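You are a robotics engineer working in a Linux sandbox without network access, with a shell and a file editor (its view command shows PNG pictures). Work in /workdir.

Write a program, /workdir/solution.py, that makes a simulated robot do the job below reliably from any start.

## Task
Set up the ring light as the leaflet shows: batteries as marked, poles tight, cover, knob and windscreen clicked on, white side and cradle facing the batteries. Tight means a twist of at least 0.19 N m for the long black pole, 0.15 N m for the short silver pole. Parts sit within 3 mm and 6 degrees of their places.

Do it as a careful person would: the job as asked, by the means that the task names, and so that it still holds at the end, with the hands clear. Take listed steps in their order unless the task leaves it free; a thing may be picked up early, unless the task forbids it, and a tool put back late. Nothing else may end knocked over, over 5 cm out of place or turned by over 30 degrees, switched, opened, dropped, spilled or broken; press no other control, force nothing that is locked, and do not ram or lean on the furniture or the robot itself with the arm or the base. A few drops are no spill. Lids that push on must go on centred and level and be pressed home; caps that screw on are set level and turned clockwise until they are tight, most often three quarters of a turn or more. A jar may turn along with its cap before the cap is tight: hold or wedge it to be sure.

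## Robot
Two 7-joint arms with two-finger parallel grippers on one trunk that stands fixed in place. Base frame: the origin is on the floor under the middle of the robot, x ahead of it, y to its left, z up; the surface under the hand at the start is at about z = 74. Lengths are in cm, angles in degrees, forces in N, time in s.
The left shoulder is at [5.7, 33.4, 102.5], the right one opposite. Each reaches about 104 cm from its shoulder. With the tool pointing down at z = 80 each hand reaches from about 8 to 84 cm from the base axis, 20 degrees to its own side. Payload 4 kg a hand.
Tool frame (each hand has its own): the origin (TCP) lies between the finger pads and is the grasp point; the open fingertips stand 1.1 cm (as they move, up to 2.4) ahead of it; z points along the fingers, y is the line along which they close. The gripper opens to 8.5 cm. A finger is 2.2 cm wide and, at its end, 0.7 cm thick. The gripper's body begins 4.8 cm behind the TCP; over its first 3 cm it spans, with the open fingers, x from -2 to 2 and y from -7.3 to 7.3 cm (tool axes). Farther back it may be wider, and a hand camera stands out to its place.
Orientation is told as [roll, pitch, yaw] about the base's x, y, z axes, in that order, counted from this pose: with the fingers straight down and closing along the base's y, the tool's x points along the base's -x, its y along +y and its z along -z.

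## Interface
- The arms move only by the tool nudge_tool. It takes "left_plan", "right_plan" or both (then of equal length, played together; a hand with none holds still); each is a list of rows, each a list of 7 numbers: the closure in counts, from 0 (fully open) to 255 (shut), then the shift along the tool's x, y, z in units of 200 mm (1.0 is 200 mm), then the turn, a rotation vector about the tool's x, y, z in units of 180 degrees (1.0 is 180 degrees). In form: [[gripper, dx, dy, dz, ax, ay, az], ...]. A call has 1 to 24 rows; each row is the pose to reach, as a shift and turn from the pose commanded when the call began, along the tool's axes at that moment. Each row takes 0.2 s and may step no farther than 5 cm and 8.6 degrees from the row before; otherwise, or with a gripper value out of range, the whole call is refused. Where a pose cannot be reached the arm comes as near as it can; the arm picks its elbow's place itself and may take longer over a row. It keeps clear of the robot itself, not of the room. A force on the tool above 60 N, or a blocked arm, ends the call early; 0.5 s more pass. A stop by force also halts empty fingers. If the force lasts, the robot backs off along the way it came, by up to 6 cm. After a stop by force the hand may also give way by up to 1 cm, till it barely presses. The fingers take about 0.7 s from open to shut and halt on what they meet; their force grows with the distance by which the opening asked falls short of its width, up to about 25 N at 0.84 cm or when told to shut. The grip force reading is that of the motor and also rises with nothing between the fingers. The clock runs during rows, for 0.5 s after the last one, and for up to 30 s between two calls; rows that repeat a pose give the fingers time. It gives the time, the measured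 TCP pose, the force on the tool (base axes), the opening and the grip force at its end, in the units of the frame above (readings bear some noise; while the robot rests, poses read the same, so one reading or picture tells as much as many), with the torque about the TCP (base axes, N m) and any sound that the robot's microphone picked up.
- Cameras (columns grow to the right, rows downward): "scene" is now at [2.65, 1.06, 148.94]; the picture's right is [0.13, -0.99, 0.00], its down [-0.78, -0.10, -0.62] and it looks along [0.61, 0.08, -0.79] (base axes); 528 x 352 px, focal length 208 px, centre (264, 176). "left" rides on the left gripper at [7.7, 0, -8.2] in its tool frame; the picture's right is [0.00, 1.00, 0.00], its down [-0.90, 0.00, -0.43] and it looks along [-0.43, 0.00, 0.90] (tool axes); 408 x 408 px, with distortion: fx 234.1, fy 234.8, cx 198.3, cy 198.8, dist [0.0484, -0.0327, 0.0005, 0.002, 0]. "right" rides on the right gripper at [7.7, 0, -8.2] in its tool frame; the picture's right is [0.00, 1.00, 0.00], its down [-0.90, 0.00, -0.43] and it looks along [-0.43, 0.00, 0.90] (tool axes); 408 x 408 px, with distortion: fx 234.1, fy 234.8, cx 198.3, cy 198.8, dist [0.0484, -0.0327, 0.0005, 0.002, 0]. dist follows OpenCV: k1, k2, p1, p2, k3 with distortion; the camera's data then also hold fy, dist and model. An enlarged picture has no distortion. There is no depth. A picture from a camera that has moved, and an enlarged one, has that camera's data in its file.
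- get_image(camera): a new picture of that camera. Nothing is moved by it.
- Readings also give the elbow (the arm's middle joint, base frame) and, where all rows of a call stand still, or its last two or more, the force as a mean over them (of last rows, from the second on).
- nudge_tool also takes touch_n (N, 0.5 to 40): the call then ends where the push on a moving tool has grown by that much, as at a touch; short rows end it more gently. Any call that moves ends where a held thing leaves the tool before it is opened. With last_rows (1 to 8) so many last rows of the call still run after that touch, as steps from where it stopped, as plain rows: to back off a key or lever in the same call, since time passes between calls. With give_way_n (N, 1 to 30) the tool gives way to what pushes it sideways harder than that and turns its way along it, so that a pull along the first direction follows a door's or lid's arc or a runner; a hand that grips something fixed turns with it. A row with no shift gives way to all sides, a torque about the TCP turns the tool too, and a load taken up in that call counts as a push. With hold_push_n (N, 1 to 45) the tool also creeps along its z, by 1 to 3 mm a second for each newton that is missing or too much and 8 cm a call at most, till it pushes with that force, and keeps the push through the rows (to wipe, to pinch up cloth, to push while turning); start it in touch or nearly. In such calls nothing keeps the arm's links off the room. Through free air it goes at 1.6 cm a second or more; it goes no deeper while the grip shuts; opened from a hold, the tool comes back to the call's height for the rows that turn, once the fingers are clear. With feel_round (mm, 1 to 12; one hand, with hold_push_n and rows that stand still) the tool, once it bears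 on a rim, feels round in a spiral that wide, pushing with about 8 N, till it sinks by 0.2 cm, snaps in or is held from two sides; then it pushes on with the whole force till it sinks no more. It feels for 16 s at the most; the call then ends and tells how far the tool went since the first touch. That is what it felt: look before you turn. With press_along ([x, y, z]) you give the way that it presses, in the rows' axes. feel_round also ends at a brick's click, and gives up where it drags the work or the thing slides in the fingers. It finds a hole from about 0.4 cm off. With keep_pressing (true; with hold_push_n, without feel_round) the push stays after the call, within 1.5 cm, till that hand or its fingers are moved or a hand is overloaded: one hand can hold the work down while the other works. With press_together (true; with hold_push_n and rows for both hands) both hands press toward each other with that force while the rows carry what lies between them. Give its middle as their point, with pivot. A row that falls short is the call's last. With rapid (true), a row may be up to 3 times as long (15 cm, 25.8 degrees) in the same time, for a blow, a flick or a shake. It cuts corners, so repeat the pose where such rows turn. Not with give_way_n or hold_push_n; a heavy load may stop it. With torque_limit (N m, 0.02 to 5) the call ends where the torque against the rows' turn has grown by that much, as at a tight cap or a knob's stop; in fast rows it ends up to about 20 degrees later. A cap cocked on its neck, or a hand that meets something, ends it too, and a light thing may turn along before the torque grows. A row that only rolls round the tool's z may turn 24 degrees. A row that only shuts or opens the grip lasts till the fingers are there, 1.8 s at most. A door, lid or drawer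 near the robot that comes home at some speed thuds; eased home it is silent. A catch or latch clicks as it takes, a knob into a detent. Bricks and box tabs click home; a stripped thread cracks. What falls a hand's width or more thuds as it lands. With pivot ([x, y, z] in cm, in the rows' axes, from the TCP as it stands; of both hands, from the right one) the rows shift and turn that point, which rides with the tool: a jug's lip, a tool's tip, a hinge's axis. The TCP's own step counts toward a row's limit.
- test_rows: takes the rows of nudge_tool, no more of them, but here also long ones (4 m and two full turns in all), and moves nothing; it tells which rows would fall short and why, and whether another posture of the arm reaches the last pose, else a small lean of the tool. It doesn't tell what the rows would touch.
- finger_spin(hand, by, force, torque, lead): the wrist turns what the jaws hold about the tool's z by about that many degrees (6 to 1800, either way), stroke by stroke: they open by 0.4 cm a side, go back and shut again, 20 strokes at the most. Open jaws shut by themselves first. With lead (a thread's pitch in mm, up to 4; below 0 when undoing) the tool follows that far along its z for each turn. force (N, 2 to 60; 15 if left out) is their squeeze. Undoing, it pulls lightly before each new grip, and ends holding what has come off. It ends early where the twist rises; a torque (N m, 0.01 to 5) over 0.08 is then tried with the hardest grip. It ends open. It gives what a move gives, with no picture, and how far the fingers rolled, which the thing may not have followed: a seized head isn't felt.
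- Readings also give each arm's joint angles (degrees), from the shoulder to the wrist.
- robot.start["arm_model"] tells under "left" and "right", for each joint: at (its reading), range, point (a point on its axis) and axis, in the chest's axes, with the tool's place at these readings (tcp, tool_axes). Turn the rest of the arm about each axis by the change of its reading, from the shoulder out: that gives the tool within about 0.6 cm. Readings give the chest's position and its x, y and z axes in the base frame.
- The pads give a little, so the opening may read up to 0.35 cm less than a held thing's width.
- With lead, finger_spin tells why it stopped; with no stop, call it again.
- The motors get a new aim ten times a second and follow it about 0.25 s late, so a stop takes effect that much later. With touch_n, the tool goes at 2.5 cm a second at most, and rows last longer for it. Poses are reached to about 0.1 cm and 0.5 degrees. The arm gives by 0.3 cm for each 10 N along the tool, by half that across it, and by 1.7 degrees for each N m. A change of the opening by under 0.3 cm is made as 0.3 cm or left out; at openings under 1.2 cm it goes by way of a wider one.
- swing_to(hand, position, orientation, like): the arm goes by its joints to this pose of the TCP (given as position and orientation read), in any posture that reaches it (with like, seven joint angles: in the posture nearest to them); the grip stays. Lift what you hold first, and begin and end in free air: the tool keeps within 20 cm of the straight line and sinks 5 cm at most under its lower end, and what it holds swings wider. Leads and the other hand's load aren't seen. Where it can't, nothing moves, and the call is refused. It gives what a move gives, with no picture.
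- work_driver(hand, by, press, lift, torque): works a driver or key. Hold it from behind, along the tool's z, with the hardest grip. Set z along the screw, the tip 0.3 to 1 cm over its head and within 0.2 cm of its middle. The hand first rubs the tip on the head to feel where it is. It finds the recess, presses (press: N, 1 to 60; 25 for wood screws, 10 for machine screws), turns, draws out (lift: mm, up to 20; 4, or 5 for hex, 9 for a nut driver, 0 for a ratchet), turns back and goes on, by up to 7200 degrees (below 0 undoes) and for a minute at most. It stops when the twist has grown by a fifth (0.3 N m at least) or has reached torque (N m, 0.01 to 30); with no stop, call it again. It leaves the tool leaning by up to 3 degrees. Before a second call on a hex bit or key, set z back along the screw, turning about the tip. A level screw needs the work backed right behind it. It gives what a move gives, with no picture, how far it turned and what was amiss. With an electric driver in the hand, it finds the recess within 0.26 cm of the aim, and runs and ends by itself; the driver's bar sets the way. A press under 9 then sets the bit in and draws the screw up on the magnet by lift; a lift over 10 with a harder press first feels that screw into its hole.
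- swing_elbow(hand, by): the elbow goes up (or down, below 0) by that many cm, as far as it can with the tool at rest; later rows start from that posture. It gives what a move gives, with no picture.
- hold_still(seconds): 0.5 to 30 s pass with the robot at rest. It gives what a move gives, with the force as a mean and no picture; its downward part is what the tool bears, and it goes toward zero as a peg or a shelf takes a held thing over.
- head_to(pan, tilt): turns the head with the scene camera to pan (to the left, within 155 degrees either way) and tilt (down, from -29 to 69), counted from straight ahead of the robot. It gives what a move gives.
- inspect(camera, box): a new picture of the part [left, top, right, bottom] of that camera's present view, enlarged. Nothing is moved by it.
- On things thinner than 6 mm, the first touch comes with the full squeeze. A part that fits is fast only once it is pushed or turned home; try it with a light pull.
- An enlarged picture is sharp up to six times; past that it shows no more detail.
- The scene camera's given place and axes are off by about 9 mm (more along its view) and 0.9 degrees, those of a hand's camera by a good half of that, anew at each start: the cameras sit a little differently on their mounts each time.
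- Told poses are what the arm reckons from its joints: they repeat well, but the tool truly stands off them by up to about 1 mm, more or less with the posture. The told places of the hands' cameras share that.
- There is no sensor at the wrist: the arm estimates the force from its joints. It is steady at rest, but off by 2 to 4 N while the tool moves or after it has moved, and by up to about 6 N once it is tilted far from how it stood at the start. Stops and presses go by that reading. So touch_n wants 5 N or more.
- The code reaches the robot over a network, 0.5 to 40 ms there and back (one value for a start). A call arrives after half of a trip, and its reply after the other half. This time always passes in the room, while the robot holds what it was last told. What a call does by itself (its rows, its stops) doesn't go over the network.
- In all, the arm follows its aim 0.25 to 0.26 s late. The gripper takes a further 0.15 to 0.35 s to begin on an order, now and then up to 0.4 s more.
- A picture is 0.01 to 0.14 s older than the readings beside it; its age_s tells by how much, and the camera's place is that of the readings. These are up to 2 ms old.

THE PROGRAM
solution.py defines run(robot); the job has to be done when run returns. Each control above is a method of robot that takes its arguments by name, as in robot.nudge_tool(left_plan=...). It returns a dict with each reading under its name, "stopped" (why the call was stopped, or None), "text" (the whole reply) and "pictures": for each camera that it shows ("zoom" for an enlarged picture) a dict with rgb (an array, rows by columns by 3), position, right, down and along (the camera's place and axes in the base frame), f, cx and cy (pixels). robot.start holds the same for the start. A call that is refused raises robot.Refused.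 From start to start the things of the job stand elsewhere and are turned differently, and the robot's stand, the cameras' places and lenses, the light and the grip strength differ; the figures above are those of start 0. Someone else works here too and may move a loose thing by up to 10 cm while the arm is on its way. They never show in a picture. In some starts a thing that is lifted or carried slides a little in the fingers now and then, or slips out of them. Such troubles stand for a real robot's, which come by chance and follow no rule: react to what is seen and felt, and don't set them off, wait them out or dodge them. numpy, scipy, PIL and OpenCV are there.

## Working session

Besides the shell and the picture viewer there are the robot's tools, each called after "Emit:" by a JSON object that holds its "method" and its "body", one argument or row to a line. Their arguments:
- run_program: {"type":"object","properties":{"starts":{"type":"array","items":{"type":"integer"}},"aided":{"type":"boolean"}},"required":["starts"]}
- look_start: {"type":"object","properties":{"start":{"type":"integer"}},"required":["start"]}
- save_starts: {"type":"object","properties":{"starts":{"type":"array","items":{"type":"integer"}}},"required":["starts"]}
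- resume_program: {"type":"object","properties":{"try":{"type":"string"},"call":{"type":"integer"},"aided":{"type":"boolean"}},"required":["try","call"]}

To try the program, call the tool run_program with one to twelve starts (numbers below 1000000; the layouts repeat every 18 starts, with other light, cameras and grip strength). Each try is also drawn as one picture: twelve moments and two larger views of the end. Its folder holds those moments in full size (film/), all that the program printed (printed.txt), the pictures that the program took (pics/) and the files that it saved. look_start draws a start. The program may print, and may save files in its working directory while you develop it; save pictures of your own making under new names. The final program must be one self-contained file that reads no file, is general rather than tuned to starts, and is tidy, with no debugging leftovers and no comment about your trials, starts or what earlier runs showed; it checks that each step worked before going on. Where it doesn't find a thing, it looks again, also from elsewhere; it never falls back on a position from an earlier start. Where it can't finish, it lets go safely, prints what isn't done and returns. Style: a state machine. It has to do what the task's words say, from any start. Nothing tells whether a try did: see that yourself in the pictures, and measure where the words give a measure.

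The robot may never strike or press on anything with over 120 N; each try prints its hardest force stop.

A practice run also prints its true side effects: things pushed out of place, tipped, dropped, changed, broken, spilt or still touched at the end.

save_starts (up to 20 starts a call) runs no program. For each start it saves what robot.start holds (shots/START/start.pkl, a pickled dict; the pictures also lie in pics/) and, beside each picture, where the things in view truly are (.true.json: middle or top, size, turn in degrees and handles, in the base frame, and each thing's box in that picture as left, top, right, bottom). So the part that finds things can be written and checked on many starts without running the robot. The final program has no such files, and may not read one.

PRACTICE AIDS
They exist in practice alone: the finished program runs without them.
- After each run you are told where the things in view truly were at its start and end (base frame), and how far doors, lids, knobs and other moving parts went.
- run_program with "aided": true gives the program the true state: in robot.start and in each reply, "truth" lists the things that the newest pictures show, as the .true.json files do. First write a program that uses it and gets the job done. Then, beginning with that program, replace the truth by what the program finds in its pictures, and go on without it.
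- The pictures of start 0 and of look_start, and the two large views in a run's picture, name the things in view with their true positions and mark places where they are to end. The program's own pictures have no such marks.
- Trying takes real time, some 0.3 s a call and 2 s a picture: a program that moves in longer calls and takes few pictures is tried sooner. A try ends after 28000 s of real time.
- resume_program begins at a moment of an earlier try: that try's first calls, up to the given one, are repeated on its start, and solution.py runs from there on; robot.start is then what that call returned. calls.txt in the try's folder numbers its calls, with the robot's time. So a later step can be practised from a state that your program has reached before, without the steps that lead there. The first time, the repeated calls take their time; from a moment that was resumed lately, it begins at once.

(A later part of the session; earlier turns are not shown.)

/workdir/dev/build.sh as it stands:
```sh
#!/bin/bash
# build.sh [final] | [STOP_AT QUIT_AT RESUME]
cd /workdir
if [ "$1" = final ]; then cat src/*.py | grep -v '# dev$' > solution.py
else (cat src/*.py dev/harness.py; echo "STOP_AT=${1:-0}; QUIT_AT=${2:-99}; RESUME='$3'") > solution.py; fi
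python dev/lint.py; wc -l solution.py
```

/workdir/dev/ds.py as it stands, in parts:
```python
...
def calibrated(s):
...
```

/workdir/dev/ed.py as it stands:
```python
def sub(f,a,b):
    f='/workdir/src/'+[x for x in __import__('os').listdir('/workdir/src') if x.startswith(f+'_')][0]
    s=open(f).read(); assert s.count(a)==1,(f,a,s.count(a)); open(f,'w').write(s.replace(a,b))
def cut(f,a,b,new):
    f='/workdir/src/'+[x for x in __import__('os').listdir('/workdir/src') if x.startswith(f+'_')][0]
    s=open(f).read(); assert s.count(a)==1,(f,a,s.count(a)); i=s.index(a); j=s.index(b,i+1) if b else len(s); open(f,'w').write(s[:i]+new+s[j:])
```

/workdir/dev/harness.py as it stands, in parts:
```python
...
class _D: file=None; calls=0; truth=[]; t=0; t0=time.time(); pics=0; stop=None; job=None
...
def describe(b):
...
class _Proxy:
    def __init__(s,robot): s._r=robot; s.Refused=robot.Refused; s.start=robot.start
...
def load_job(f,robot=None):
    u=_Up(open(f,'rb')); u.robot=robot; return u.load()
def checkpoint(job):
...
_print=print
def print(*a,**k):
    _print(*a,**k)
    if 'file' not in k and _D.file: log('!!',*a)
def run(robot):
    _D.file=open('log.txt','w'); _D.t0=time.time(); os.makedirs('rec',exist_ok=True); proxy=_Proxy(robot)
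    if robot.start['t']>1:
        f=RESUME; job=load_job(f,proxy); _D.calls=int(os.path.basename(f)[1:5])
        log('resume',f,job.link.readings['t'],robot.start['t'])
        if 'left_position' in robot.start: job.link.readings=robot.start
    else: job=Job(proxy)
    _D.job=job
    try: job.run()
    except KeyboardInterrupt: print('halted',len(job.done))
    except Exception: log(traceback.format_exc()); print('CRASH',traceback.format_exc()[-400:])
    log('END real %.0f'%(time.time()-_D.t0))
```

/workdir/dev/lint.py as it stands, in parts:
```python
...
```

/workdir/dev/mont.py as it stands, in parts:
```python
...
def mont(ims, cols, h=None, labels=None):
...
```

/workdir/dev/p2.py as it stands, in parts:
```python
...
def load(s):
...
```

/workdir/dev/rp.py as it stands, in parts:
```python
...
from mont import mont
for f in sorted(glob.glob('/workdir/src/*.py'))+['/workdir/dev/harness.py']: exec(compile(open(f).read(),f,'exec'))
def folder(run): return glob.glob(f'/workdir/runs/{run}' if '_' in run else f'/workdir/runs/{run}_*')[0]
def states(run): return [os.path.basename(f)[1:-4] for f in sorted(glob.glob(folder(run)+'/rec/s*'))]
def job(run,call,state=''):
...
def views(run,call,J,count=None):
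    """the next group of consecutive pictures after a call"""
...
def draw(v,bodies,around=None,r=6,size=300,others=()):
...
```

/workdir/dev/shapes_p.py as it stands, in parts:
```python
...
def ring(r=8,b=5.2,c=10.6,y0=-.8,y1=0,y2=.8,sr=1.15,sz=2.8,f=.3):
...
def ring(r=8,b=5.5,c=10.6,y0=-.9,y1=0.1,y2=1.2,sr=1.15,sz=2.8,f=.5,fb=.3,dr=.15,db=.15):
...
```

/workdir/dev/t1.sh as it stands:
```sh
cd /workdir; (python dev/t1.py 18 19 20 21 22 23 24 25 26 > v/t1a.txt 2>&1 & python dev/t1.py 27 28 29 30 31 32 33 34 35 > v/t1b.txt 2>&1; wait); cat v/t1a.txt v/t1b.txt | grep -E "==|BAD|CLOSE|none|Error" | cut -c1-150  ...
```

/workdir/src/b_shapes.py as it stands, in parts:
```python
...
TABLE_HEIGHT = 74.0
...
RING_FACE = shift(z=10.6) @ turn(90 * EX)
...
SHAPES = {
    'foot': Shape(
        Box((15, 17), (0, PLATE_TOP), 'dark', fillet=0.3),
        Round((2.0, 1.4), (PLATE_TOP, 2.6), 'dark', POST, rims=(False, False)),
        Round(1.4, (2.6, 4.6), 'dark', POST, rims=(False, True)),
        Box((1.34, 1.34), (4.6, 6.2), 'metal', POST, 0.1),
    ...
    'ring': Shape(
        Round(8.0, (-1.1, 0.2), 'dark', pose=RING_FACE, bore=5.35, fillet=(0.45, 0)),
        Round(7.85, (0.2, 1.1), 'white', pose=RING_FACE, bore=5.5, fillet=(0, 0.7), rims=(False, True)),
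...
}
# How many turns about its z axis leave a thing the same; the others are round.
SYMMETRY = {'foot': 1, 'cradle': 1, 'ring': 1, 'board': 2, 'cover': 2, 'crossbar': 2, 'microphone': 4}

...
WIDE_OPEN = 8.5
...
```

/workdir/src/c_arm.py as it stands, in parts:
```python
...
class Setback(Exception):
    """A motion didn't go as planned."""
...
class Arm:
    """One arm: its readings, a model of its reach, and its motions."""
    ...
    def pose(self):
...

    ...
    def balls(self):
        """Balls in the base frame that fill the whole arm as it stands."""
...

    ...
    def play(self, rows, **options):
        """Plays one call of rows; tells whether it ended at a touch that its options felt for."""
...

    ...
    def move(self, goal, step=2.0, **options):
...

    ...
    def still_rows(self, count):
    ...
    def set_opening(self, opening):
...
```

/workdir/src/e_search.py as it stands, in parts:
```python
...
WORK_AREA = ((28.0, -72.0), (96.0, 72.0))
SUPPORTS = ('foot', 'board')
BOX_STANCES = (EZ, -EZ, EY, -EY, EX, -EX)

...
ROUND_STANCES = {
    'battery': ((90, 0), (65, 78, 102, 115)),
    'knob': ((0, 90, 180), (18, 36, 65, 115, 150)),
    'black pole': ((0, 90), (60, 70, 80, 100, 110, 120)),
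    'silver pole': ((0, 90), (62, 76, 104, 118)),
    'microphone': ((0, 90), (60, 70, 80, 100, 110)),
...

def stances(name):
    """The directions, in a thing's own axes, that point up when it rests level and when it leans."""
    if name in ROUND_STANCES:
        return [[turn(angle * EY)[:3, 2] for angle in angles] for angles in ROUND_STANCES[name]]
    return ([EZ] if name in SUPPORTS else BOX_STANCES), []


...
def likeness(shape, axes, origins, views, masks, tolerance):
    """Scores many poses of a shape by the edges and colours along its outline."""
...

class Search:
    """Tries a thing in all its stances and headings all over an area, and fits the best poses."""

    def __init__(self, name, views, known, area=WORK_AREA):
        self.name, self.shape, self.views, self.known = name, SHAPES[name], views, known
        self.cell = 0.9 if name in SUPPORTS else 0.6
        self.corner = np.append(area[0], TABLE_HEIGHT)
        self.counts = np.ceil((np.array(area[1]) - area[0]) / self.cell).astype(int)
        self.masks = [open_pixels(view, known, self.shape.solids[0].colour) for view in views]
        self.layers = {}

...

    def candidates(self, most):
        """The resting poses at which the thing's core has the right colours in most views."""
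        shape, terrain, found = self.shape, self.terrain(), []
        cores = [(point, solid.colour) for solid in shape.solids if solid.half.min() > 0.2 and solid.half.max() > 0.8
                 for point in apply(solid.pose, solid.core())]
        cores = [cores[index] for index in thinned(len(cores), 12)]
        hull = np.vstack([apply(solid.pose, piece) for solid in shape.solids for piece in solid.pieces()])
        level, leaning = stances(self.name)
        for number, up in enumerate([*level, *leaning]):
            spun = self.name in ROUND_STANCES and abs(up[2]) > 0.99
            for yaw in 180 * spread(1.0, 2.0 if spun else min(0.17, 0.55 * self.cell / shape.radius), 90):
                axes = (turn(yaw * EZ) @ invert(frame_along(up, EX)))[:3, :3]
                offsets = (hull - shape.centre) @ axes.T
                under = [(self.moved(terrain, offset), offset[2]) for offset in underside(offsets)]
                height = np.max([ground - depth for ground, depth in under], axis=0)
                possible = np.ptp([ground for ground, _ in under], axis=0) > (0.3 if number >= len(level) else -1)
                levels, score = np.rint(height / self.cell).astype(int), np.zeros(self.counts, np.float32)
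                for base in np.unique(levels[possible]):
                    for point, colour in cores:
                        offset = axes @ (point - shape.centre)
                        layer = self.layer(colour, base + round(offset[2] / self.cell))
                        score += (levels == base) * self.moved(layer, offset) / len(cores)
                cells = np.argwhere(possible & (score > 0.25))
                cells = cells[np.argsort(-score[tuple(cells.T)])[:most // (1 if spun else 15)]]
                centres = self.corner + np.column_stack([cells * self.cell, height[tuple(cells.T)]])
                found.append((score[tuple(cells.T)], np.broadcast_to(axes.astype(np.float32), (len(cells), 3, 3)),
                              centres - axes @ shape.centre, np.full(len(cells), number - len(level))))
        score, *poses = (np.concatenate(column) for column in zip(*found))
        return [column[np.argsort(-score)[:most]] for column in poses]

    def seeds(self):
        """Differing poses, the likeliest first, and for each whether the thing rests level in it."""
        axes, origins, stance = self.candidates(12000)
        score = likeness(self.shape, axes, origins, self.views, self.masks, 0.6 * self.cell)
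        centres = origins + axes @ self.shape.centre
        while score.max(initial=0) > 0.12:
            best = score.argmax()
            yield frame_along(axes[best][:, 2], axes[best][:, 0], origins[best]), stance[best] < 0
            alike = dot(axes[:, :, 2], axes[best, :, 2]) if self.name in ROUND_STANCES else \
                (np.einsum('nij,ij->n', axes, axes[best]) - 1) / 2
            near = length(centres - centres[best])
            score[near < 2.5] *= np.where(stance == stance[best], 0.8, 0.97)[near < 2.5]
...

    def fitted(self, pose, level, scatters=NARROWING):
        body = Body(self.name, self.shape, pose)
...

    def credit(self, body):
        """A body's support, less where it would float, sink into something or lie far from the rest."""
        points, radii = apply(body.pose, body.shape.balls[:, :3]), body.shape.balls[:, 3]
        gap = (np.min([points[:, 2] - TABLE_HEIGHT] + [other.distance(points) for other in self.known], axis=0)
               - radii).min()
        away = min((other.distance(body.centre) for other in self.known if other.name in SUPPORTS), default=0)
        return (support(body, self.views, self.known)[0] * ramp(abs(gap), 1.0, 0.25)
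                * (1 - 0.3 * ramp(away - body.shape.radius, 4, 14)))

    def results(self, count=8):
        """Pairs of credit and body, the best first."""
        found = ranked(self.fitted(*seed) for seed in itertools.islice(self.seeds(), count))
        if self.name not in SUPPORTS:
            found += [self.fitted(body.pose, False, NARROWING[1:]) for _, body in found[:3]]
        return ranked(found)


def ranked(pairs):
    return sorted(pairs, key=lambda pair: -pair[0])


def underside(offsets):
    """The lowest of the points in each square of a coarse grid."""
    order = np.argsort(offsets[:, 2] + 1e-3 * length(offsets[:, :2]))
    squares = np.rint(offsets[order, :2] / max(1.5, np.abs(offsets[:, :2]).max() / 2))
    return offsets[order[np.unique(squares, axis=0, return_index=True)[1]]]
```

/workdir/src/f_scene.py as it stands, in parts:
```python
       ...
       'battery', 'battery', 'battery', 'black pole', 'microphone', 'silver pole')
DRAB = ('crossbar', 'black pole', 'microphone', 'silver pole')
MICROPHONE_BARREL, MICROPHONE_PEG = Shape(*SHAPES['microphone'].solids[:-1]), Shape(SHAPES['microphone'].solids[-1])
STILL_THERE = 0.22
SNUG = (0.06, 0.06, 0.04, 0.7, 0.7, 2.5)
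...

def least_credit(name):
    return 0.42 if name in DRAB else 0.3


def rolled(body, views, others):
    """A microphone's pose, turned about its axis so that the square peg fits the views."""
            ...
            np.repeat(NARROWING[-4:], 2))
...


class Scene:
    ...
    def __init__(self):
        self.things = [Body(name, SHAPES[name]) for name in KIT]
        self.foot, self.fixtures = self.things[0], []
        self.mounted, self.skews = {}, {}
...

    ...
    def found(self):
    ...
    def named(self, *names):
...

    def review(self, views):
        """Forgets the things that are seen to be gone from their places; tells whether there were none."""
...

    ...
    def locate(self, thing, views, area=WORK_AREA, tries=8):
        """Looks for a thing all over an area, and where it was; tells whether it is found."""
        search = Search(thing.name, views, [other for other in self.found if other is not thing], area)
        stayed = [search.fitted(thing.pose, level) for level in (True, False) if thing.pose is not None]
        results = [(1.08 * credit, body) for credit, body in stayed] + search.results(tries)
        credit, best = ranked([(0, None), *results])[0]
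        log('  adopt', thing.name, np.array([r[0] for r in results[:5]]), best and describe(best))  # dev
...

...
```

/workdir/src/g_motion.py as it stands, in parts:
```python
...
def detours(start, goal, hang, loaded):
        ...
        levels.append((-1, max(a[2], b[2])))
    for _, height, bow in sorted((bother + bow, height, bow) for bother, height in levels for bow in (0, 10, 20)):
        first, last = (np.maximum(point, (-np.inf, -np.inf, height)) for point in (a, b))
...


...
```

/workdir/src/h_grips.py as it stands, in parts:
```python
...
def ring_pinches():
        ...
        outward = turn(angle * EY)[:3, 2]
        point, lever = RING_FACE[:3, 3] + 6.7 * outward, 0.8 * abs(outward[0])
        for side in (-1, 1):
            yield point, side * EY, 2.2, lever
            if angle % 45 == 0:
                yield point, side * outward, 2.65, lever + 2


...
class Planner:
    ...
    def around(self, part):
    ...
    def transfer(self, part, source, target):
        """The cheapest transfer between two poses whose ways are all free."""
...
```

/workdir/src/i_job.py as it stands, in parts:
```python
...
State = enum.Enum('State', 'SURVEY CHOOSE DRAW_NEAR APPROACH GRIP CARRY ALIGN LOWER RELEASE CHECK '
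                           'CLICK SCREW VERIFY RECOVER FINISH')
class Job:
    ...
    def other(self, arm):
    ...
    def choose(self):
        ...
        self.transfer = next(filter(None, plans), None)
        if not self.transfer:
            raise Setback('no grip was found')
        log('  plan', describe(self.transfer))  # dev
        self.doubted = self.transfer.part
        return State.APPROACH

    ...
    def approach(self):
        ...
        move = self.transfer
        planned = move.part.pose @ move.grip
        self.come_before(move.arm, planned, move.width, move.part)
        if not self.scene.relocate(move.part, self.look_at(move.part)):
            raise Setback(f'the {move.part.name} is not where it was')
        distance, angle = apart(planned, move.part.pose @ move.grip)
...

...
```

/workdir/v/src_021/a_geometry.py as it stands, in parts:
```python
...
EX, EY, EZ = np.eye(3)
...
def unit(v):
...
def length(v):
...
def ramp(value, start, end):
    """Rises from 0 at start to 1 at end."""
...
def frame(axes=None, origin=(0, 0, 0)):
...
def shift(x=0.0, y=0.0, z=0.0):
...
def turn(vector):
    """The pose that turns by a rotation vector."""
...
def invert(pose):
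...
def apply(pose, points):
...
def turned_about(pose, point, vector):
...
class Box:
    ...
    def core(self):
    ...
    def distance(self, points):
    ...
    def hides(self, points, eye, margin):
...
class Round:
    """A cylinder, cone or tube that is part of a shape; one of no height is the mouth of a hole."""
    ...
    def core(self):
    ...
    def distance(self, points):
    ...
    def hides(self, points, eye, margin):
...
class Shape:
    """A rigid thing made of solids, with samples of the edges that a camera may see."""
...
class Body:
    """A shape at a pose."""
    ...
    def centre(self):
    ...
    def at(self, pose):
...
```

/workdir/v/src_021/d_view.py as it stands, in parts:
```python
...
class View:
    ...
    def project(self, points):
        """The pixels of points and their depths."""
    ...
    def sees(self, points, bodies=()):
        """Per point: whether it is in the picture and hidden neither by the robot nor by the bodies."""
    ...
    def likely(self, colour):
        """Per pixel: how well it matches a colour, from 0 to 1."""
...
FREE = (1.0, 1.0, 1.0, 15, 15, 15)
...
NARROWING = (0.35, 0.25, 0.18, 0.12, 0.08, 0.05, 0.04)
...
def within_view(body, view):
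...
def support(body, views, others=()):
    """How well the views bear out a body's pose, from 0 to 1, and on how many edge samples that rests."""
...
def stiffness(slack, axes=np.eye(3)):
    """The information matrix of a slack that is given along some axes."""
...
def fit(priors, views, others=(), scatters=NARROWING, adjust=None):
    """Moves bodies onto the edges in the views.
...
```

View /workdir/v/a.png

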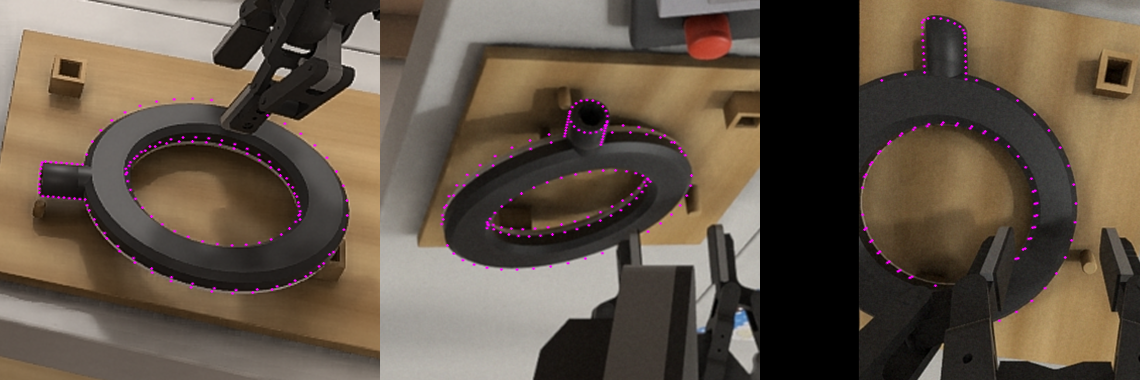

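```bash
cd /workdir && cat > /tmp/e.py <<'E'
exec(open('/workdir/dev/ed.py').read())
sub('e','''    def fitted(self, pose, level, scatters=NARROWING):''','''    def shaken(self, body):
        """The pose near a body's, at any lean and height, that looks most like the thing."""
        dice, axes, centres = np.random.default_rng(0), body.pose[None, :3, :3], body.centre[None]
        for size in np.array([1.0, 0.7, 0.5, 0.3, 0.2]) * np.clip(self.shape.radius / 5, 0.6, 2):
            parents = np.arange(300) % len(axes)
            changes = dice.normal(0, size, (2, 300, 3)) * (np.arange(300) >= len(axes))[:, None]
            axes = Rotation.from_rotvec(changes[0] / self.shape.radius).as_matrix() @ axes[parents]
            centres = centres[parents] + 0.4 * changes[1]
            score = likeness(self.shape, axes, centres - axes @ self.shape.centre, self.views, self.masks,
                             self.cell * (1.2 if size > 0.9 else 0.6))
            axes, centres = (column[np.argsort(-score)[:10]] for column in (axes, centres))
        return frame(axes[0], centres[0] - axes[0] @ self.shape.centre)

    def fitted(self, pose, level, scatters=NARROWING):''')
sub('e','''            found += [self.fitted(body.pose, False, NARROWING[1:]) for _, body in found[:3]]
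''','''            poses = [body.pose for _, body in found[:3]]
            poses += [self.shaken(body) for _, body in found[:4] if found[0][0] < CONVINCING]
            found += [self.fitted(pose, False, NARROWING[1:]) for pose in poses]
''')
sub('e',"BOX_STANCES = ","CONVINCING = 0.62\nBOX_STANCES = ")
E
python /tmp/e.py; cat > /tmp/a.py <<'E'
exec(open('/workdir/dev/rp.py').read())
R='023_start6'
J=job(R,783,'CHOOSE'); S=J.scene; r=S.named('ring')[0]
V=views(R,749,J,12); known=[b for b in S.found if b is not r]
t=time.time(); res=Search('ring',V,known).results(); _print(time.time()-t)
for c,b in res[:4]: _print('%.2f %.2f'%(c,support(b,V,known)[0]),describe(b),b.pose[2,:3])
g=res[0][1]; W=views(R,785,J)
for v in W: _print(v.camera.name,support(g,[v],known))
for bore,R1,f0,f1,Rw,bw in [(5.35,8,.45,.7,7.85,5.5),(5.35,8,.6,.7,7.85,5.5),(5.35,8,.8,.7,7.85,5.5),(5.35,8,1.0,.7,7.85,5.5),(5.4,8,.8,.7,7.85,5.5),(5.3,8,.8,.7,7.85,5.5),(5.4,8.05,.8,.7,7.85,5.5),(5.4,7.95,.8,.7,7.85,5.5)]:
    sh=Shape(Round(R1,(-1.1,.2),'dark',pose=RING_FACE,bore=bore,fillet=(f0,0)),Round(Rw,(.2,1.1),'white',pose=RING_FACE,bore=bw,fillet=(0,f1),rims=(False,True)),SHAPES['ring'].solids[2])
    h=Body('ring',sh,g.pose); fit({h:stiffness(FREE)},V+W,known); _print(bore,R1,f0,'%.3f'%support(h,V+W,known)[0],describe(h)[-45:])
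R='023_start17'
J=job(R,45,'CHOOSE'); S=J.scene; p=S.named('silver pole')[0]; V=views(R,0,J,14); known=[b for b in S.found if b is not p]
for c,b in Search('silver pole',V,known).results()[:4]+Search('silver pole',V,known,((75,-33),(86,-22))).results()[:2]:
    _print('%.2f %.2f'%(c,support(b,V,known)[0]),[round(support(b.at(b.pose@shift(z=z)),V,known)[0],2) for z in(-5,-2.5,2.5,5)],describe(b))
E
python /tmp/a.py | sed 's/np.float64//g'
```

```text
6.978837490081787
0.52 0.56 [ 61.4  -11.36  77.35] yaw -82.1 tilt 87.6 | err [0.1  0.04 0.15] yaw 7 tilt 88 [ 0.18 -0.98  0.04]
0.36 0.58 [ 61.37 -11.39  77.08] yaw -82.4 tilt 88.5 | err [ 0.07  0.01 -0.12] yaw 7 tilt 88 [-0.17  0.99  0.03]
0.35 0.35 [ 61.38 -11.76  76.19] yaw -81.4 tilt 90.0 | err [ 0.08 -0.36 -1.01] yaw 7 tilt 88 [-0.  1. -0.]
0.33 0.36 [ 61.29 -11.78  76.45] yaw -82.2 tilt 90.0 | err [-0.01 -0.38 -0.75] yaw 7 tilt 88 [-0.03 -1.   -0.  ]
scene ((0.5488761572053518), 115)
left ((0.33172410017727605), 106)
right ((0.2800744402593851), 99)
5.35 8 0.45 0.525 ilt 87.2 | err [0.1  0.02 0.14] yaw 7 tilt 88
5.35 8 0.6 0.540 ilt 87.3 | err [0.09 0.02 0.12] yaw 7 tilt 88
5.35 8 0.8 0.548 ilt 87.5 | err [0.1  0.02 0.09] yaw 7 tilt 88
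5.35 8 1.0 0.545 ilt 87.7 | err [0.11 0.01 0.05] yaw 7 tilt 88
5.4 8 0.8 0.538 ilt 87.7 | err [0.12 0.02 0.06] yaw 7 tilt 88
5.3 8 0.8 0.557 ilt 87.3 | err [0.09 0.02 0.12] yaw 7 tilt 88
5.4 8.05 0.8 0.535  87.7 | err [ 0.14 -0.01  0.07] yaw 7 tilt 88
5.4 7.95 0.8 0.538 ilt 87.7 | err [0.11 0.04 0.05] yaw 7 tilt 88Traceback (most recent call last):
  File "/tmp/a.py", line 13, in <module>
    J=job(R,45,'CHOOSE'); S=J.scene; p=S.named('silver pole')[0]; V=views(R,0,J,14); known=[b for b in S.found if b is not p]
  File "<string>", line 12, in job
IndexError: list index out of range
```

```bash
cd /workdir && cat > /tmp/a.py <<'E'
exec(open('/workdir/dev/rp.py').read())
R='023_start6'
J=job(R,783,'CHOOSE'); S=J.scene; r=S.named('ring')[0]
V=views(R,749,J,12); known=[b for b in S.found if b is not r]; W=views(R,785,J)
best=[]
for a in (-14,-7,0,7,14):
    g=r.at(shift(z=1)@r.pose@turn(a*EZ)); fit({g:stiffness(FREE)},V+W,known,(.6,.5,.4,*NARROWING)); best.append((support(g,V+W,known)[0],g)); _print(a,'%.2f'%best[-1][0],g.pose[2,:3],describe(g)[-45:])
g=ranked(best)[0][1]; pickle.dump(g.pose,open('/tmp/ring.pkl','wb'))
cv2.imwrite('/workdir/v/a.png',mont([draw(v,[g],g.centre,11,480,known) for v in W[:2]],2))
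R='023_start17'
J=job(R,int([s for s in states(R) if 'CHOOSE' in s][0][:4]),'CHOOSE'); S=J.scene; p=S.named('silver pole')[0]; V=views(R,0,J,14); known=[b for b in S.found if b is not p]
for c,b in Search('silver pole',V,known).results()[:4]+Search('silver pole',V,known,((75,-33),(86,-22))).results()[:2]:
    _print('%.2f %.2f'%(c,support(b,V,known)[0]),[round(support(b.at(b.pose@shift(z=z)),V,known)[0],2) for z in(-5,-2.5,2.5,5)],describe(b))
E
python /tmp/a.py | sed 's/np.float64//g';  grep -m17 "adopt\|CHOOSE" runs/023_start17/log.txt | tail -6| cut -c1-170
```

```text
-14 0.55 [-0.16  0.99  0.03]  88.3 | err [ 0.08 -0.   -0.12] yaw 7 tilt 88
-7 0.55 [-0.16  0.99  0.03]  88.3 | err [ 0.08 -0.   -0.12] yaw 7 tilt 88
0 0.55 [-0.16  0.99  0.03]  88.3 | err [ 0.08  0.   -0.12] yaw 7 tilt 88
7 0.55 [-0.15  0.99  0.03]  88.3 | err [ 0.09  0.02 -0.1 ] yaw 7 tilt 88
14 0.35 [0.1  0.99 0.01]  89.2 | err [ 0.05  0.03 -0.26] yaw 7 tilt 88
0.50 0.53 [(0.39), (0.44), (0.37), (0.37)] [87.56 -4.16 75.25] yaw -82.3 tilt 90.0 | err [ 7.16 23.74 -0.05] yaw -90 tilt 90
0.50 0.60 [(0.36), (0.49), (0.51), (0.39)] [90.38  6.01 75.26] yaw -94.4 tilt 90.0 | err [ 9.98 33.91 -0.04] yaw -90 tilt 90
0.50 0.64 [(0.38), (0.52), (0.53), (0.41)] [90.15  5.95 75.49] yaw -100.2 tilt 83.8 | err [ 9.75 33.85  0.19] yaw -90 tilt 90
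0.47 0.51 [(0.34), (0.5), (0.36), (0.28)] [ 79.55 -26.49  76.58] yaw 172.5 tilt 62.7 | err [-0.85  1.41  1.28] yaw -90 tilt 90
0.64 0.69 [(0.27), (0.39), (0.39), (0.23)] [ 80.4  -27.96  75.09] yaw 0.3 tilt 90.1 | err [ 0.   -0.06 -0.21] yaw -90 tilt 90
0.62 0.67 [(0.3), (0.39), (0.39), (0.22)] [ 80.41 -27.95  75.06] yaw 0.1 tilt 89.0 | err [ 0.01 -0.05 -0.24] yaw -90 tilt 90
  adopt battery [0.36 0.31 0.26 0.25 0.21] [78.09 44.43 74.63] yaw -76.2 tilt 91.0 | err [ 0.09  0.03 -0.07] yaw -77 tilt 162
  adopt black pole [0.65 0.61 0.6  0.57 0.45] [ 83.24 -24.56  75.23] yaw -10.1 tilt 90.0 | err [-0.06 -0.06 -0.07] yaw -100 tilt 90
  adopt microphone [0.57 0.53 0.35 0.25 0.24] [ 68.85 -16.81  79.3 ] yaw -10.9 tilt 0.0 | err [-0.05 -0.11 -0.  ] yaw 72 tilt 0
  adopt silver pole [0.51 0.5  0.48 0.48 0.46] [90.36  6.   75.25] yaw -93.7 tilt 90.0 | err [ 9.96 33.9  -0.05] yaw -90 tilt 90
  adopt ring [0.48 0.45 0.25 0.24 0.23] [ 73.2  -23.11  84.38] yaw -96.2 tilt 0.1 | err [ 0.1  -0.11 -0.02] yaw -96 tilt 0
CHOOSE battery call 74 t=126 real 174
```

View /workdir/v/a.png

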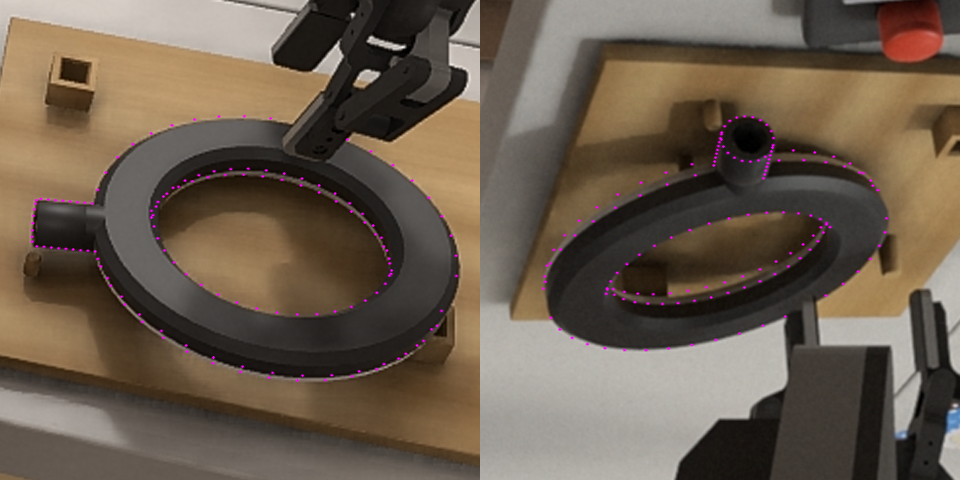

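```bash
cd /workdir && cat > /tmp/a.py <<'E'
exec(open('/workdir/dev/rp.py').read())
_D.file=open('/dev/null','w')
R='023_start6'
J=job(R,783,'CHOOSE'); S=J.scene; r=S.named('ring')[0]; known=[b for b in S.found if b is not r]
sets=[[pickle.load(open('/tmp/ring.pkl','rb')),views(R,749,J,12)[5:10]+views(R,785,J),known]]
for R in ('023_start0','023_start1','023_start4','023_start8'):
    c=int([s for s in states(R) if 'VERIFY' in s][0][:4]); J=job(R,c,'VERIFY'); r=J.scene.named('ring')[0]; c2=int([s for s in states(R) if 'CHECK' in s][-1][:4])
    V=views(R,c2,J)+views(R,c,J)[-3:]; sets.append([r.pose,V,[b for b in J.scene.found if b is not r]])
def shape(p): return Shape(Round(p[0],(p[1],p[2]),'dark',pose=RING_FACE,bore=p[3],fillet=(p[4],0)),Round(p[5],(p[2],p[6]),'white',pose=RING_FACE,bore=p[7],fillet=(0,p[8]),rims=(False,True)),Round(p[9],(0,p[10]),'dark',rims=(True,False)))
def score(p,keep=False):
    sh=shape(p); out=[]
    for s in sets:
        h=Body('ring',sh,s[0]); fit({h:stiffness(FREE)},s[1],s[2],NARROWING[-3:]); out.append(support(h,s[1],s[2])[0])
        if keep: s[0]=h.pose
    return np.array(out)
p=np.array([8,-1.1,.2,5.35,.7,7.7,1.0,5.6,.8,1.1,3.0]); w=np.array([3,1,1,1,1])/7
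_print(score([8,-1.1,.2,5.35,.45,7.85,1.1,5.5,.7,1.1,3.0])); best=score(p,1)@w
for step in (.15,.08,.04):
    for i in range(len(p)):
        for d in (1,-1):
            while True:
                q=p.copy(); q[i]+=d*step; s=score(q)@w
                if s<=best+.0005: break
                p,best=q,s
    _print(p,score(p,1)); best=score(p)@w
for pose,V,known in sets:
    ring=Body('ring',shape(p),pose); o={}
    for v in V:
        for side in(-1,1):
            pts=apply(pose@RING_FACE,ring.shape.solids[0].core()+side*1.2*EZ); seen=v.sees(pts,[*known,ring])
            if seen.sum()>2 and -side*pose[:3,1]@unit(v.pose[:3,3]-ring.centre)>.25: o.setdefault(side,[]).append(round(float(np.median((v.at(v.rgb,v.project(pts)[0])/v.camera.white)[seen])),2))
    _print(o)
E
python /tmp/a.py | sed 's/np.float64//g'
```

```text
[0.56 0.54 0.52 0.46 0.57]
[ 8.   -1.1   0.05  5.2   0.55  7.7   1.    5.3   0.8   1.1   3.  ] [0.58 0.59 0.56 0.54 0.74]
[ 8.   -1.1   0.05  5.2   0.55  7.94  0.92  5.22  0.8   1.02  3.  ] [0.57 0.66 0.61 0.6  0.75]
[ 8.   -1.06  0.09  5.24  0.47  7.94  0.92  5.18  0.8   1.06  3.  ] [0.58 0.67 0.65 0.61 0.75]
{-1: [0.33, 0.27, 0.28, 0.31, 0.47, 0.48, 0.27, 0.27]}
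{1: [0.77, 0.83, 0.78, 0.87, 0.79]}
{1: [0.77, 0.77, 0.77, 0.83, 0.77]}
{1: [0.78, 0.75, 0.78, 0.79, 0.85]}
{-1: [0.14, 0.24, 0.14, 0.21, 0.25]}
```

```bash
cd /workdir && cat > /tmp/e.py <<'E'
exec(open('/workdir/dev/ed.py').read())
cut('b',"        Round(8.0, (-1.1, 0.2)","}\n# How many",'''        Round(8.0, (-1.08, 0.08), 'dark', pose=RING_FACE, bore=5.22, fillet=(0.5, 0)),
        Round(7.92, (0.08, 0.98), 'white', pose=RING_FACE, bore=5.25, fillet=(0, 0.85), rims=(False, True)),
        Round(1.08, (0, 3.0), 'dark', rims=(True, False))),
''')
sub('h','6.7 * outward','6.6 * outward'); sub('h','side * EY, 2.2, lever','side * EY, 2.15, lever'); sub('h','outward, 2.65,','outward, 2.8,')
sub('e','''class Search:''','''def colour_match(body, views, others):
    """How well the views show the right colours in the middle of a body's solids, from 0 to 1."""
    matches, solids = [0.5], body.shape.solids
    for view, solid in itertools.product([view for view in views if within_view(body, view)], solids):
        points, eye = apply(solid.pose, solid.core()), apply(invert(body.pose), view.pose[:3, 3])
        covers = sum(other.hides(points, eye, 0.1) for other in solids)
        points = apply(body.pose, points[covers == 1])
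        matches += list(view.at(view.likely(solid.colour), view.project(points)[0])[view.sees(points, others)])
    return np.mean(matches)


class Search:''')
E
python /tmp/e.py; cat dev/t1.py dev/ds.py | cut -c1-260
```

```text
exec(open('/workdir/dev/ds.py').read())
for s in map(int,sys.argv[1:]):
    allv,truth,cams,arms=dataset(s); views=[v for v in allv if v.tag=='survey']; known=[]; print('== start',s); out=[]
    for name in('foot','board','board','ring','cradle','crossbar','cover','windscreen','knob','battery','battery','battery','black pole','microphone','silver pole'):
        t=time.time(); res=Search(name,views,known).results(); t1=time.time()-t
        if not res: print(name,'none'); continue
        b=res[0][1]; known.append(b); out.append((res,t1))
        if name in SUPPORTS:
            fit({k:stiffness(LEVEL) for k in known},views,scatters=(.7,.6,.5,.4)+NARROWING,adjust='cameras')
    fit({k:stiffness(LEVEL) for k in known[:3]},views,known[3:],adjust='cameras')
    for b,(res,t1) in zip(known,out):
        name=b.name; e,tr=miss(b,truth); wrong=[r[0] for r in res if length(miss(r[1],truth)[0])>2.5]; tilt=angle_between(b.pose[:3,2],EZ)
        other=[r[0] for r in res if length(r[1].centre-b.centre)<2.5 and angle_between(r[1].pose[:3,2],b.pose[:3,2])>25]
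        print('%-14s %.1fs sup %.2f/%.2f n%d'%(name,t1,res[0][0],*support(b,views,known)),e,'yaw %.0f/%.0f tilt %.0f/%d'%(heading(b.pose[:,2 if name=='battery' else 0]),tr['yaw'],tilt,tr['tilt']),'wrong',np.array(wrong[:1]),'other',np.array(other[:1]),'BAD' if
    for name in('racks','holders'):
        o=ranked((support(b,views,known)[0],b) for b in[Body(name,SHAPES[name],k.pose@turn(a*EZ)) for k in known[1:3] for a in(0,180)]); known.append(o[0][1])
        t=[t for t in truth if t['full'].startswith('battery parts' if name=='racks' else 'ring parts')][0]
        print(name,np.array([x[0] for x in o]),'BAD' if length(o[0][1].pose[:2,3]-t['centre'][:2])>1 or abs(wrap(heading(o[0][1].pose[:,0])-t['yaw']))>5 else 'CLOSE' if o[1][0]>.7*o[0][0] else '')
    pickle.dump([(b.name,b.pose) for b in known],open(f'/workdir/v/layout{s%18}.pkl','wb'))
"""offline access to the survey datasets"""
import os
os.environ['OMP_NUM_THREADS']=os.environ['OPENBLAS_NUM_THREADS']='1'
import pickle,glob,sys,time
sys.path.insert(0,'/workdir/dev')
from mont import mont
def log(*a,**k): pass
for f in sorted(glob.glob('/workdir/src/[a-y]_*.py')): exec(compile(open(f).read(),f,'exec'))
cv2.setNumThreads(1)
np.set_printoptions(precision=2,suppress=True,linewidth=200)
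NAMES={'ring light foot':'foot','crossbar':'crossbar','small light ring':'ring','phone cradle':'cradle','microphone':'microphone','battery':'battery','battery cover':'cover','dimmer knob':'knob','long black pole':'black pole','short silver pole':'silver pole',
def dataset(s):
    d=pickle.load(open(glob.glob(f'/workdir/runs/01[678]_start{s}/shots.pkl')[0],'rb'))
    class R: start=d['start']
    link=Link(R); arms={k:Arm(link,k) for k in SIDES}; cams={k:Camera(k) for k in('left','right','scene')}; views=[]
    for c in d['shots']:
        link.readings=c['read']; v=View(cams[c['cam']],c,arms); v.tag=c['tag']; views.append(v)
        if v.tag=='survey': v.camera.learn_white(v.rgb)
    return views,[dict(t,name=NAMES[t['name']],full=t['name'],centre=t['centre'][:2]+[74.55] if 'board' in t['name'] else t['centre']) for t in d['truth'] if t['name'] in NAMES],cams,arms
def miss(b,truth):
    c=[t for t in truth if t['name']==b.name]
    t=min(c,key=lambda t:length(t['centre']-b.centre)); return b.centre-t['centre'],t
def draw(v,bodies,around=None,r=6,size=200):
    im=v.rgb[:,:,::-1].copy(); k=1; o=np.zeros(2)
    if around is not None:
        p,z=v.project(np.array(around,float)); w=r*v.f/z; k=size/2/w; o=p-w
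        im=cv2.warpAffine(im,np.array([[k,0,-k*o[0]],[0,k,-k*o[1]]]),(size,size),flags=cv2.INTER_CUBIC)
    for b in bodies:
        for s in sightings([b],[v],bodies):
            for u in (v.project(apply(b.pose,s.points))[0]-o)*k: cv2.circle(im,(int(u[0]*16),int(u[1]*16)),9,(255,0,255),-1,cv2.LINE_AA,4)
    return im
def true_body(t):
    b=Body(t['name'],SHAPES[t['name']]); R=turn(t['yaw']*EZ); b.pose=shift(*(np.array(t['centre'])-apply(R,b.shape.centre)))@R
    if t['name'] in SUPPORTS: b.pose[2,3]=74
    return b
def calibrated(s):
    allv,truth,cams,arms=dataset(s); views=[v for v in allv if v.tag in('survey','foot')]
    known=[true_body(t) for t in truth if t['name'] in SUPPORTS]
    for r in range(2): fit({k:stiffness((1,1,.005,.01,.01,5)) for k in known},views,scatters=(.7,.6,.5,.4)*(1-r)+NARROWING,adjust='cameras')
    return allv,[v for v in allv if v.tag=='survey'],truth,known
```

```bash
cd /workdir && cat > /tmp/a.py <<'E'
exec(open('/workdir/dev/ds.py').read())
o={}
for s in range(18,36):
    allv,V,truth,_=calibrated(s); B=[Body(n,SHAPES[n],p) for n,p in pickle.load(open(f'/workdir/v/layout{s-18}.pkl','rb'))]
    for b in B[3:]:
        f=b.at(turned_about(b.pose,b.centre,180*b.pose[:3,2 if b.name in('ring',) else 0]))
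        k=[x for x in B if x is not b]; o.setdefault(b.name,[]).append((colour_match(b,V,k),colour_match(f,V,k)))
for k,v in o.items(): v=np.array(v); print(k,np.percentile(v[:,0],(0,10,50,100)),'flipped',np.percentile(v[:,1],(0,50,100)))
E
python /tmp/a.py
```

```text
ring [0.7  0.77 0.82 0.89] flipped [0.08 0.12 0.18]
cradle [0.48 0.58 0.67 0.7 ] flipped [0.2  0.29 0.35]
crossbar [0.76 0.78 0.87 0.88] flipped [0.6  0.74 0.84]
cover [0.76 0.79 0.84 0.9 ] flipped [0.76 0.82 0.92]
windscreen [0.83 0.85 0.89 0.97] flipped [0.83 0.89 0.97]
knob [0.63 0.74 0.84 0.94] flipped [0.63 0.84 0.94]
battery [0.47 0.56 0.65 0.78] flipped [0.13 0.21 0.28]
black pole [0.68 0.7  0.85 0.95] flipped [0.58 0.7  0.89]
microphone [0.76 0.79 0.84 0.93] flipped [0.65 0.84 0.96]
silver pole [0.91 0.93 0.96 0.97] flipped [0.89 0.96 0.97]
racks [0.8  0.86 0.92 0.95] flipped [0.8  0.92 0.95]
holders [0.23 0.28 0.35 0.42] flipped [0.48 0.69 0.79]
```

```bash
cd /workdir && cat > /tmp/e.py <<'E'
exec(open('/workdir/dev/ed.py').read())
sub('f',"DRAB = ('crossbar', 'black pole', 'microphone', 'silver pole')\n","")
cut('f','def least_credit','def rolled','')
sub('e',"CONVINCING = 0.62\n","DRAB = ('crossbar', 'black pole', 'microphone', 'silver pole')\nHOLLOW = ('holders', 'crossbar')\n")
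sub('e','''def stances(name):''','''def least_credit(name):
    return 0.42 if name in DRAB else 0.3


def stances(name):''')
sub('e','''    return ([EZ] if name in SUPPORTS else BOX_STANCES), []
''','''    if name in SUPPORTS:
        return [EZ], []
    return BOX_STANCES, [unit(a + 0.45 * b) for a, b in itertools.permutations(BOX_STANCES, 2) if a @ b == 0]
''')
sub('e','''    def __init__(self, name, views, known, area=WORK_AREA):
        self.name, self.shape, self.views, self.known = name, SHAPES[name], views, known
''','''    def __init__(self, name, views, known, area=WORK_AREA, phantoms=()):
        self.name, self.shape, self.views, self.known, self.phantoms = name, SHAPES[name], views, known, phantoms
''')
sub('e','def candidates(self, most):','def candidates(self, most, level, leaning):')
sub('e','''        level, leaning = stances(self.name)
        for number, up''','''        for number, up''')
cut('e','    def seeds(self):','        while score.max','''    def odds(self, centres):
        """How likely places are: less so far from the foot and boards, and where a find came to nothing."""
        away = np.min([other.distance(centres) for other in self.known if other.name in SUPPORTS] or [0], axis=0)
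        in_vain = np.any([length(centres - place) < 4 for place in self.phantoms], axis=0)
        return (1 - 0.3 * ramp(away - self.shape.radius, 4, 14)) * (1 - 0.25 * in_vain)

    def seeds(self, level, leaning):
        """Differing poses in some stances, the likeliest first, and for each whether the thing rests level in it."""
        axes, origins, stance = self.candidates(12000, level, leaning)
        centres = origins + axes @ self.shape.centre
        score = likeness(self.shape, axes, origins, self.views, self.masks, 0.6 * self.cell) * self.odds(centres)
''')
cut('e','    def credit(self','def ranked(','''    def credit(self, body):
        """A body's support, less where its colours are wrong, it would float or sink, or its place is unlikely."""
        points, radii = apply(body.pose, body.shape.balls[:, :3]), body.shape.balls[:, 3]
        gaps = np.array([points[:, 2] - TABLE_HEIGHT] + [other.distance(points) for other in self.known]) - radii
        solid = [True] + [other.name not in HOLLOW for other in self.known]
        amiss = max(gaps.min(), -gaps[solid][:, radii < 0.9].min())
        colour = 1 if self.name in SUPPORTS else ramp(colour_match(body, self.views, self.known), -0.15, 0.45)
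        return support(body, self.views, self.known)[0] * ramp(amiss, 1.0, 0.25) * colour * self.odds(body.centre)

    def results(self, count=8, found=()):
        """Pairs of credit and body, the best first; more poses are tried if the first ones don't convince."""
        def freed(pairs):
            return ranked(pairs + [self.fitted(body.pose, False, NARROWING[1:]) for _, body in ranked(pairs)[:3]])

        (level, leaning), is_round = stances(self.name), self.name in ROUND_STANCES
        seeds = self.seeds(level, leaning if is_round else [])
        found = [*found, *(self.fitted(*seed) for seed in itertools.islice(seeds, count))]
        if self.name in SUPPORTS:
            return ranked(found)
        found = freed(found)
        if not found or found[0][0] < least_credit(self.name) + 0.2:
            more = seeds if is_round else self.seeds([], leaning)
            found = ranked(found + [self.fitted(*seed) for seed in itertools.islice(more, 2 * count)])
            likeliest = ranked((support(body, self.views, self.known)[0], body) for _, body in found)
            found += [self.fitted(self.shaken(body), False, NARROWING[1:]) for _, body in likeliest[:8:2]]
        return ranked(found)


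''')
sub('e','''                possible = np.ptp([ground for ground, _ in under], axis=0) > (0.3 if number >= len(level) else -1)
''','''                needs_step = number >= len(level) and self.name in ROUND_STANCES
                possible = np.ptp([ground for ground, _ in under], axis=0) >= 0.3 * needs_step
''')
cut('f','        search = Search(thing.name, views','        credit, best','''        known = [other for other in self.around(thing) if other.name != 'behind']
        search = Search(thing.name, views, known, area, [place for name, place in self.phantoms if name == thing.name])
        stayed = [search.fitted(thing.pose, level) for level in (True, False) if thing.pose is not None]
        results = search.results(tries, [(1.08 * credit, body) for credit, body in stayed])
''')
sub('f','self.foot, self.fixtures = self.things[0], []','self.foot, self.fixtures, self.phantoms = self.things[0], [], []')
sub('f','''    def review(self, views):''','''    def mistrust(self, name, place):
        """Notes a place where other things may have been taken for a part."""
        if name in DRAB:
            self.phantoms.append((name, place))

    def review(self, views):''')
sub('i','''        if not self.transfer:
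            raise Setback('no grip was found')''','''        if not self.transfer:
            scene.mistrust(step.name, parts[0].centre)
            self.doubted = parts[0]
            raise Setback('no grip was found')''')
sub('i','''        planned = move.part.pose @ move.grip
''','''        planned, place = move.part.pose @ move.grip, move.part.centre
''')
sub('i','''            raise Setback(f'the {move.part.name} is not where it was')''','''            self.scene.mistrust(move.part.name, place)
            raise Setback(f'the {move.part.name} is not where it was')''')
sub('g','(bother + bow, height, bow)','(bother + bow * (1 + 2 * loaded), height, bow)')
sub('g','''    for _, height, bow in sorted((bother + bow * (1 + 2 * loaded), height, bow) for bother, height in levels for bow in (0, 10, 20)):
''','''    ways = [(bother + bow * (1 + 2 * loaded), height, bow) for bother, height in levels for bow in (0, 10, 20)]
    for _, height, bow in sorted(ways):
''')
s=open('/workdir/dev/harness.py').read()
s=s.replace('''def run(robot):
''','''_follow=Arm.follow; _D.dropped=set()
def _drop_follow(arm,poses,**k):
    J=_D.job
    if J and J.state==State.CARRY and arm is J.transfer.arm and J.transfer.part not in _D.dropped:
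        _D.dropped.add(J.transfer.part); dice=np.random.default_rng()
        if dice.random()<DROPS.get(J.transfer.part.name,DROPS.get('*',0)):
            n=int(dice.integers(2,min(len(poses),20)+1)); _follow(arm,poses[:n]); c=arm.closure
            arm.set_opening(arm.opening+1.2); arm.set_opening(WIDE_OPEN*(1-c/255)); arm.play(arm.still_rows(3))
            raise Setback('TEST DROP %s'%arm.pose[:3,3].round())
    return _follow(arm,poses,**k)
Arm.follow=_drop_follow
def run(robot):
''')
s=s.replace("    _print(*a,**k)\n","    if 'file' in k or not _D.file or ', ' not in str(a[0])[:12]: _print(*a,**k)\n")
s=s.replace("u.robot=robot; return u.load()","u.robot=robot; J=u.load(); J.scene.__dict__.setdefault('phantoms',[]); return J")
open('/workdir/dev/harness.py','w').write(s)
E
python /tmp/e.py; sed -i "s/RESUME='\$3'\"/RESUME='\$3'; DROPS={\$DROPS}\"/" dev/build.sh; cat dev/build.sh | tail -2; time dev/t1.sh | grep -v CLOSE; cat v/t1a.txt v/t1b.txt | grep " sup " | awk '{n=$1; for(i=1;i<=NF;i++) if($i=="sup"){t[n]+=$(i-1); split($(i+1),a,"/"); s[n]+=a[1]; if(!(n in m)||a[1]<m[n])m[n]=a[1]; c[n]++}} END{for(n in c) printf "%s %.1fs mean %.2f min %.2f\n",n,t[n]/c[n],s[n]/c[n],m[n]}'
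```

```text
else (cat src/*.py dev/harness.py; echo "STOP_AT=${1:-0}; QUIT_AT=${2:-99}; RESUME='$3'; DROPS={$DROPS}") > solution.py; fi
python dev/lint.py; wc -l solution.py
20 battery        2.6s sup 0.41/0.41 n410 [-0.    0.1  -0.37] yaw 4/3 tilt 90/2 wrong [] other [0.26] BAD
22 battery        2.3s sup 0.50/0.50 n395 [-0.04  0.24 -0.33] yaw 1/0 tilt 90/2 wrong [0.13] other [0.37] BAD
27 battery        1.3s sup 0.51/0.50 n392 [-0.04  0.07 -0.29] yaw 1/0 tilt 90/2 wrong [] other [0.34] BAD
33 knob           1.1s sup 0.62/0.67 n274 [-0.07  0.03 -0.  ] yaw 14/-93 tilt 42/32 wrong [] other [0.53] BAD
battery 1.9s mean 0.49 min 0.38
crossbar 11.6s mean 0.61 min 0.51
cradle 4.8s mean 0.50 min 0.38
board 1.4s mean 0.55 min 0.42
foot 3.7s mean 0.49 min 0.42
ring 5.2s mean 0.60 min 0.52
microphone 3.9s mean 0.67 min 0.54
knob 1.3s mean 0.60 min 0.50
silver 2.2s mean 0.72 min 0.61
black 3.5s mean 0.68 min 0.51
windscreen 1.8s mean 0.59 min 0.45
cover 5.3s mean 0.51 min 0.42
real	8m31.670s
user	16m5.958s
sys	0m1.567s
```

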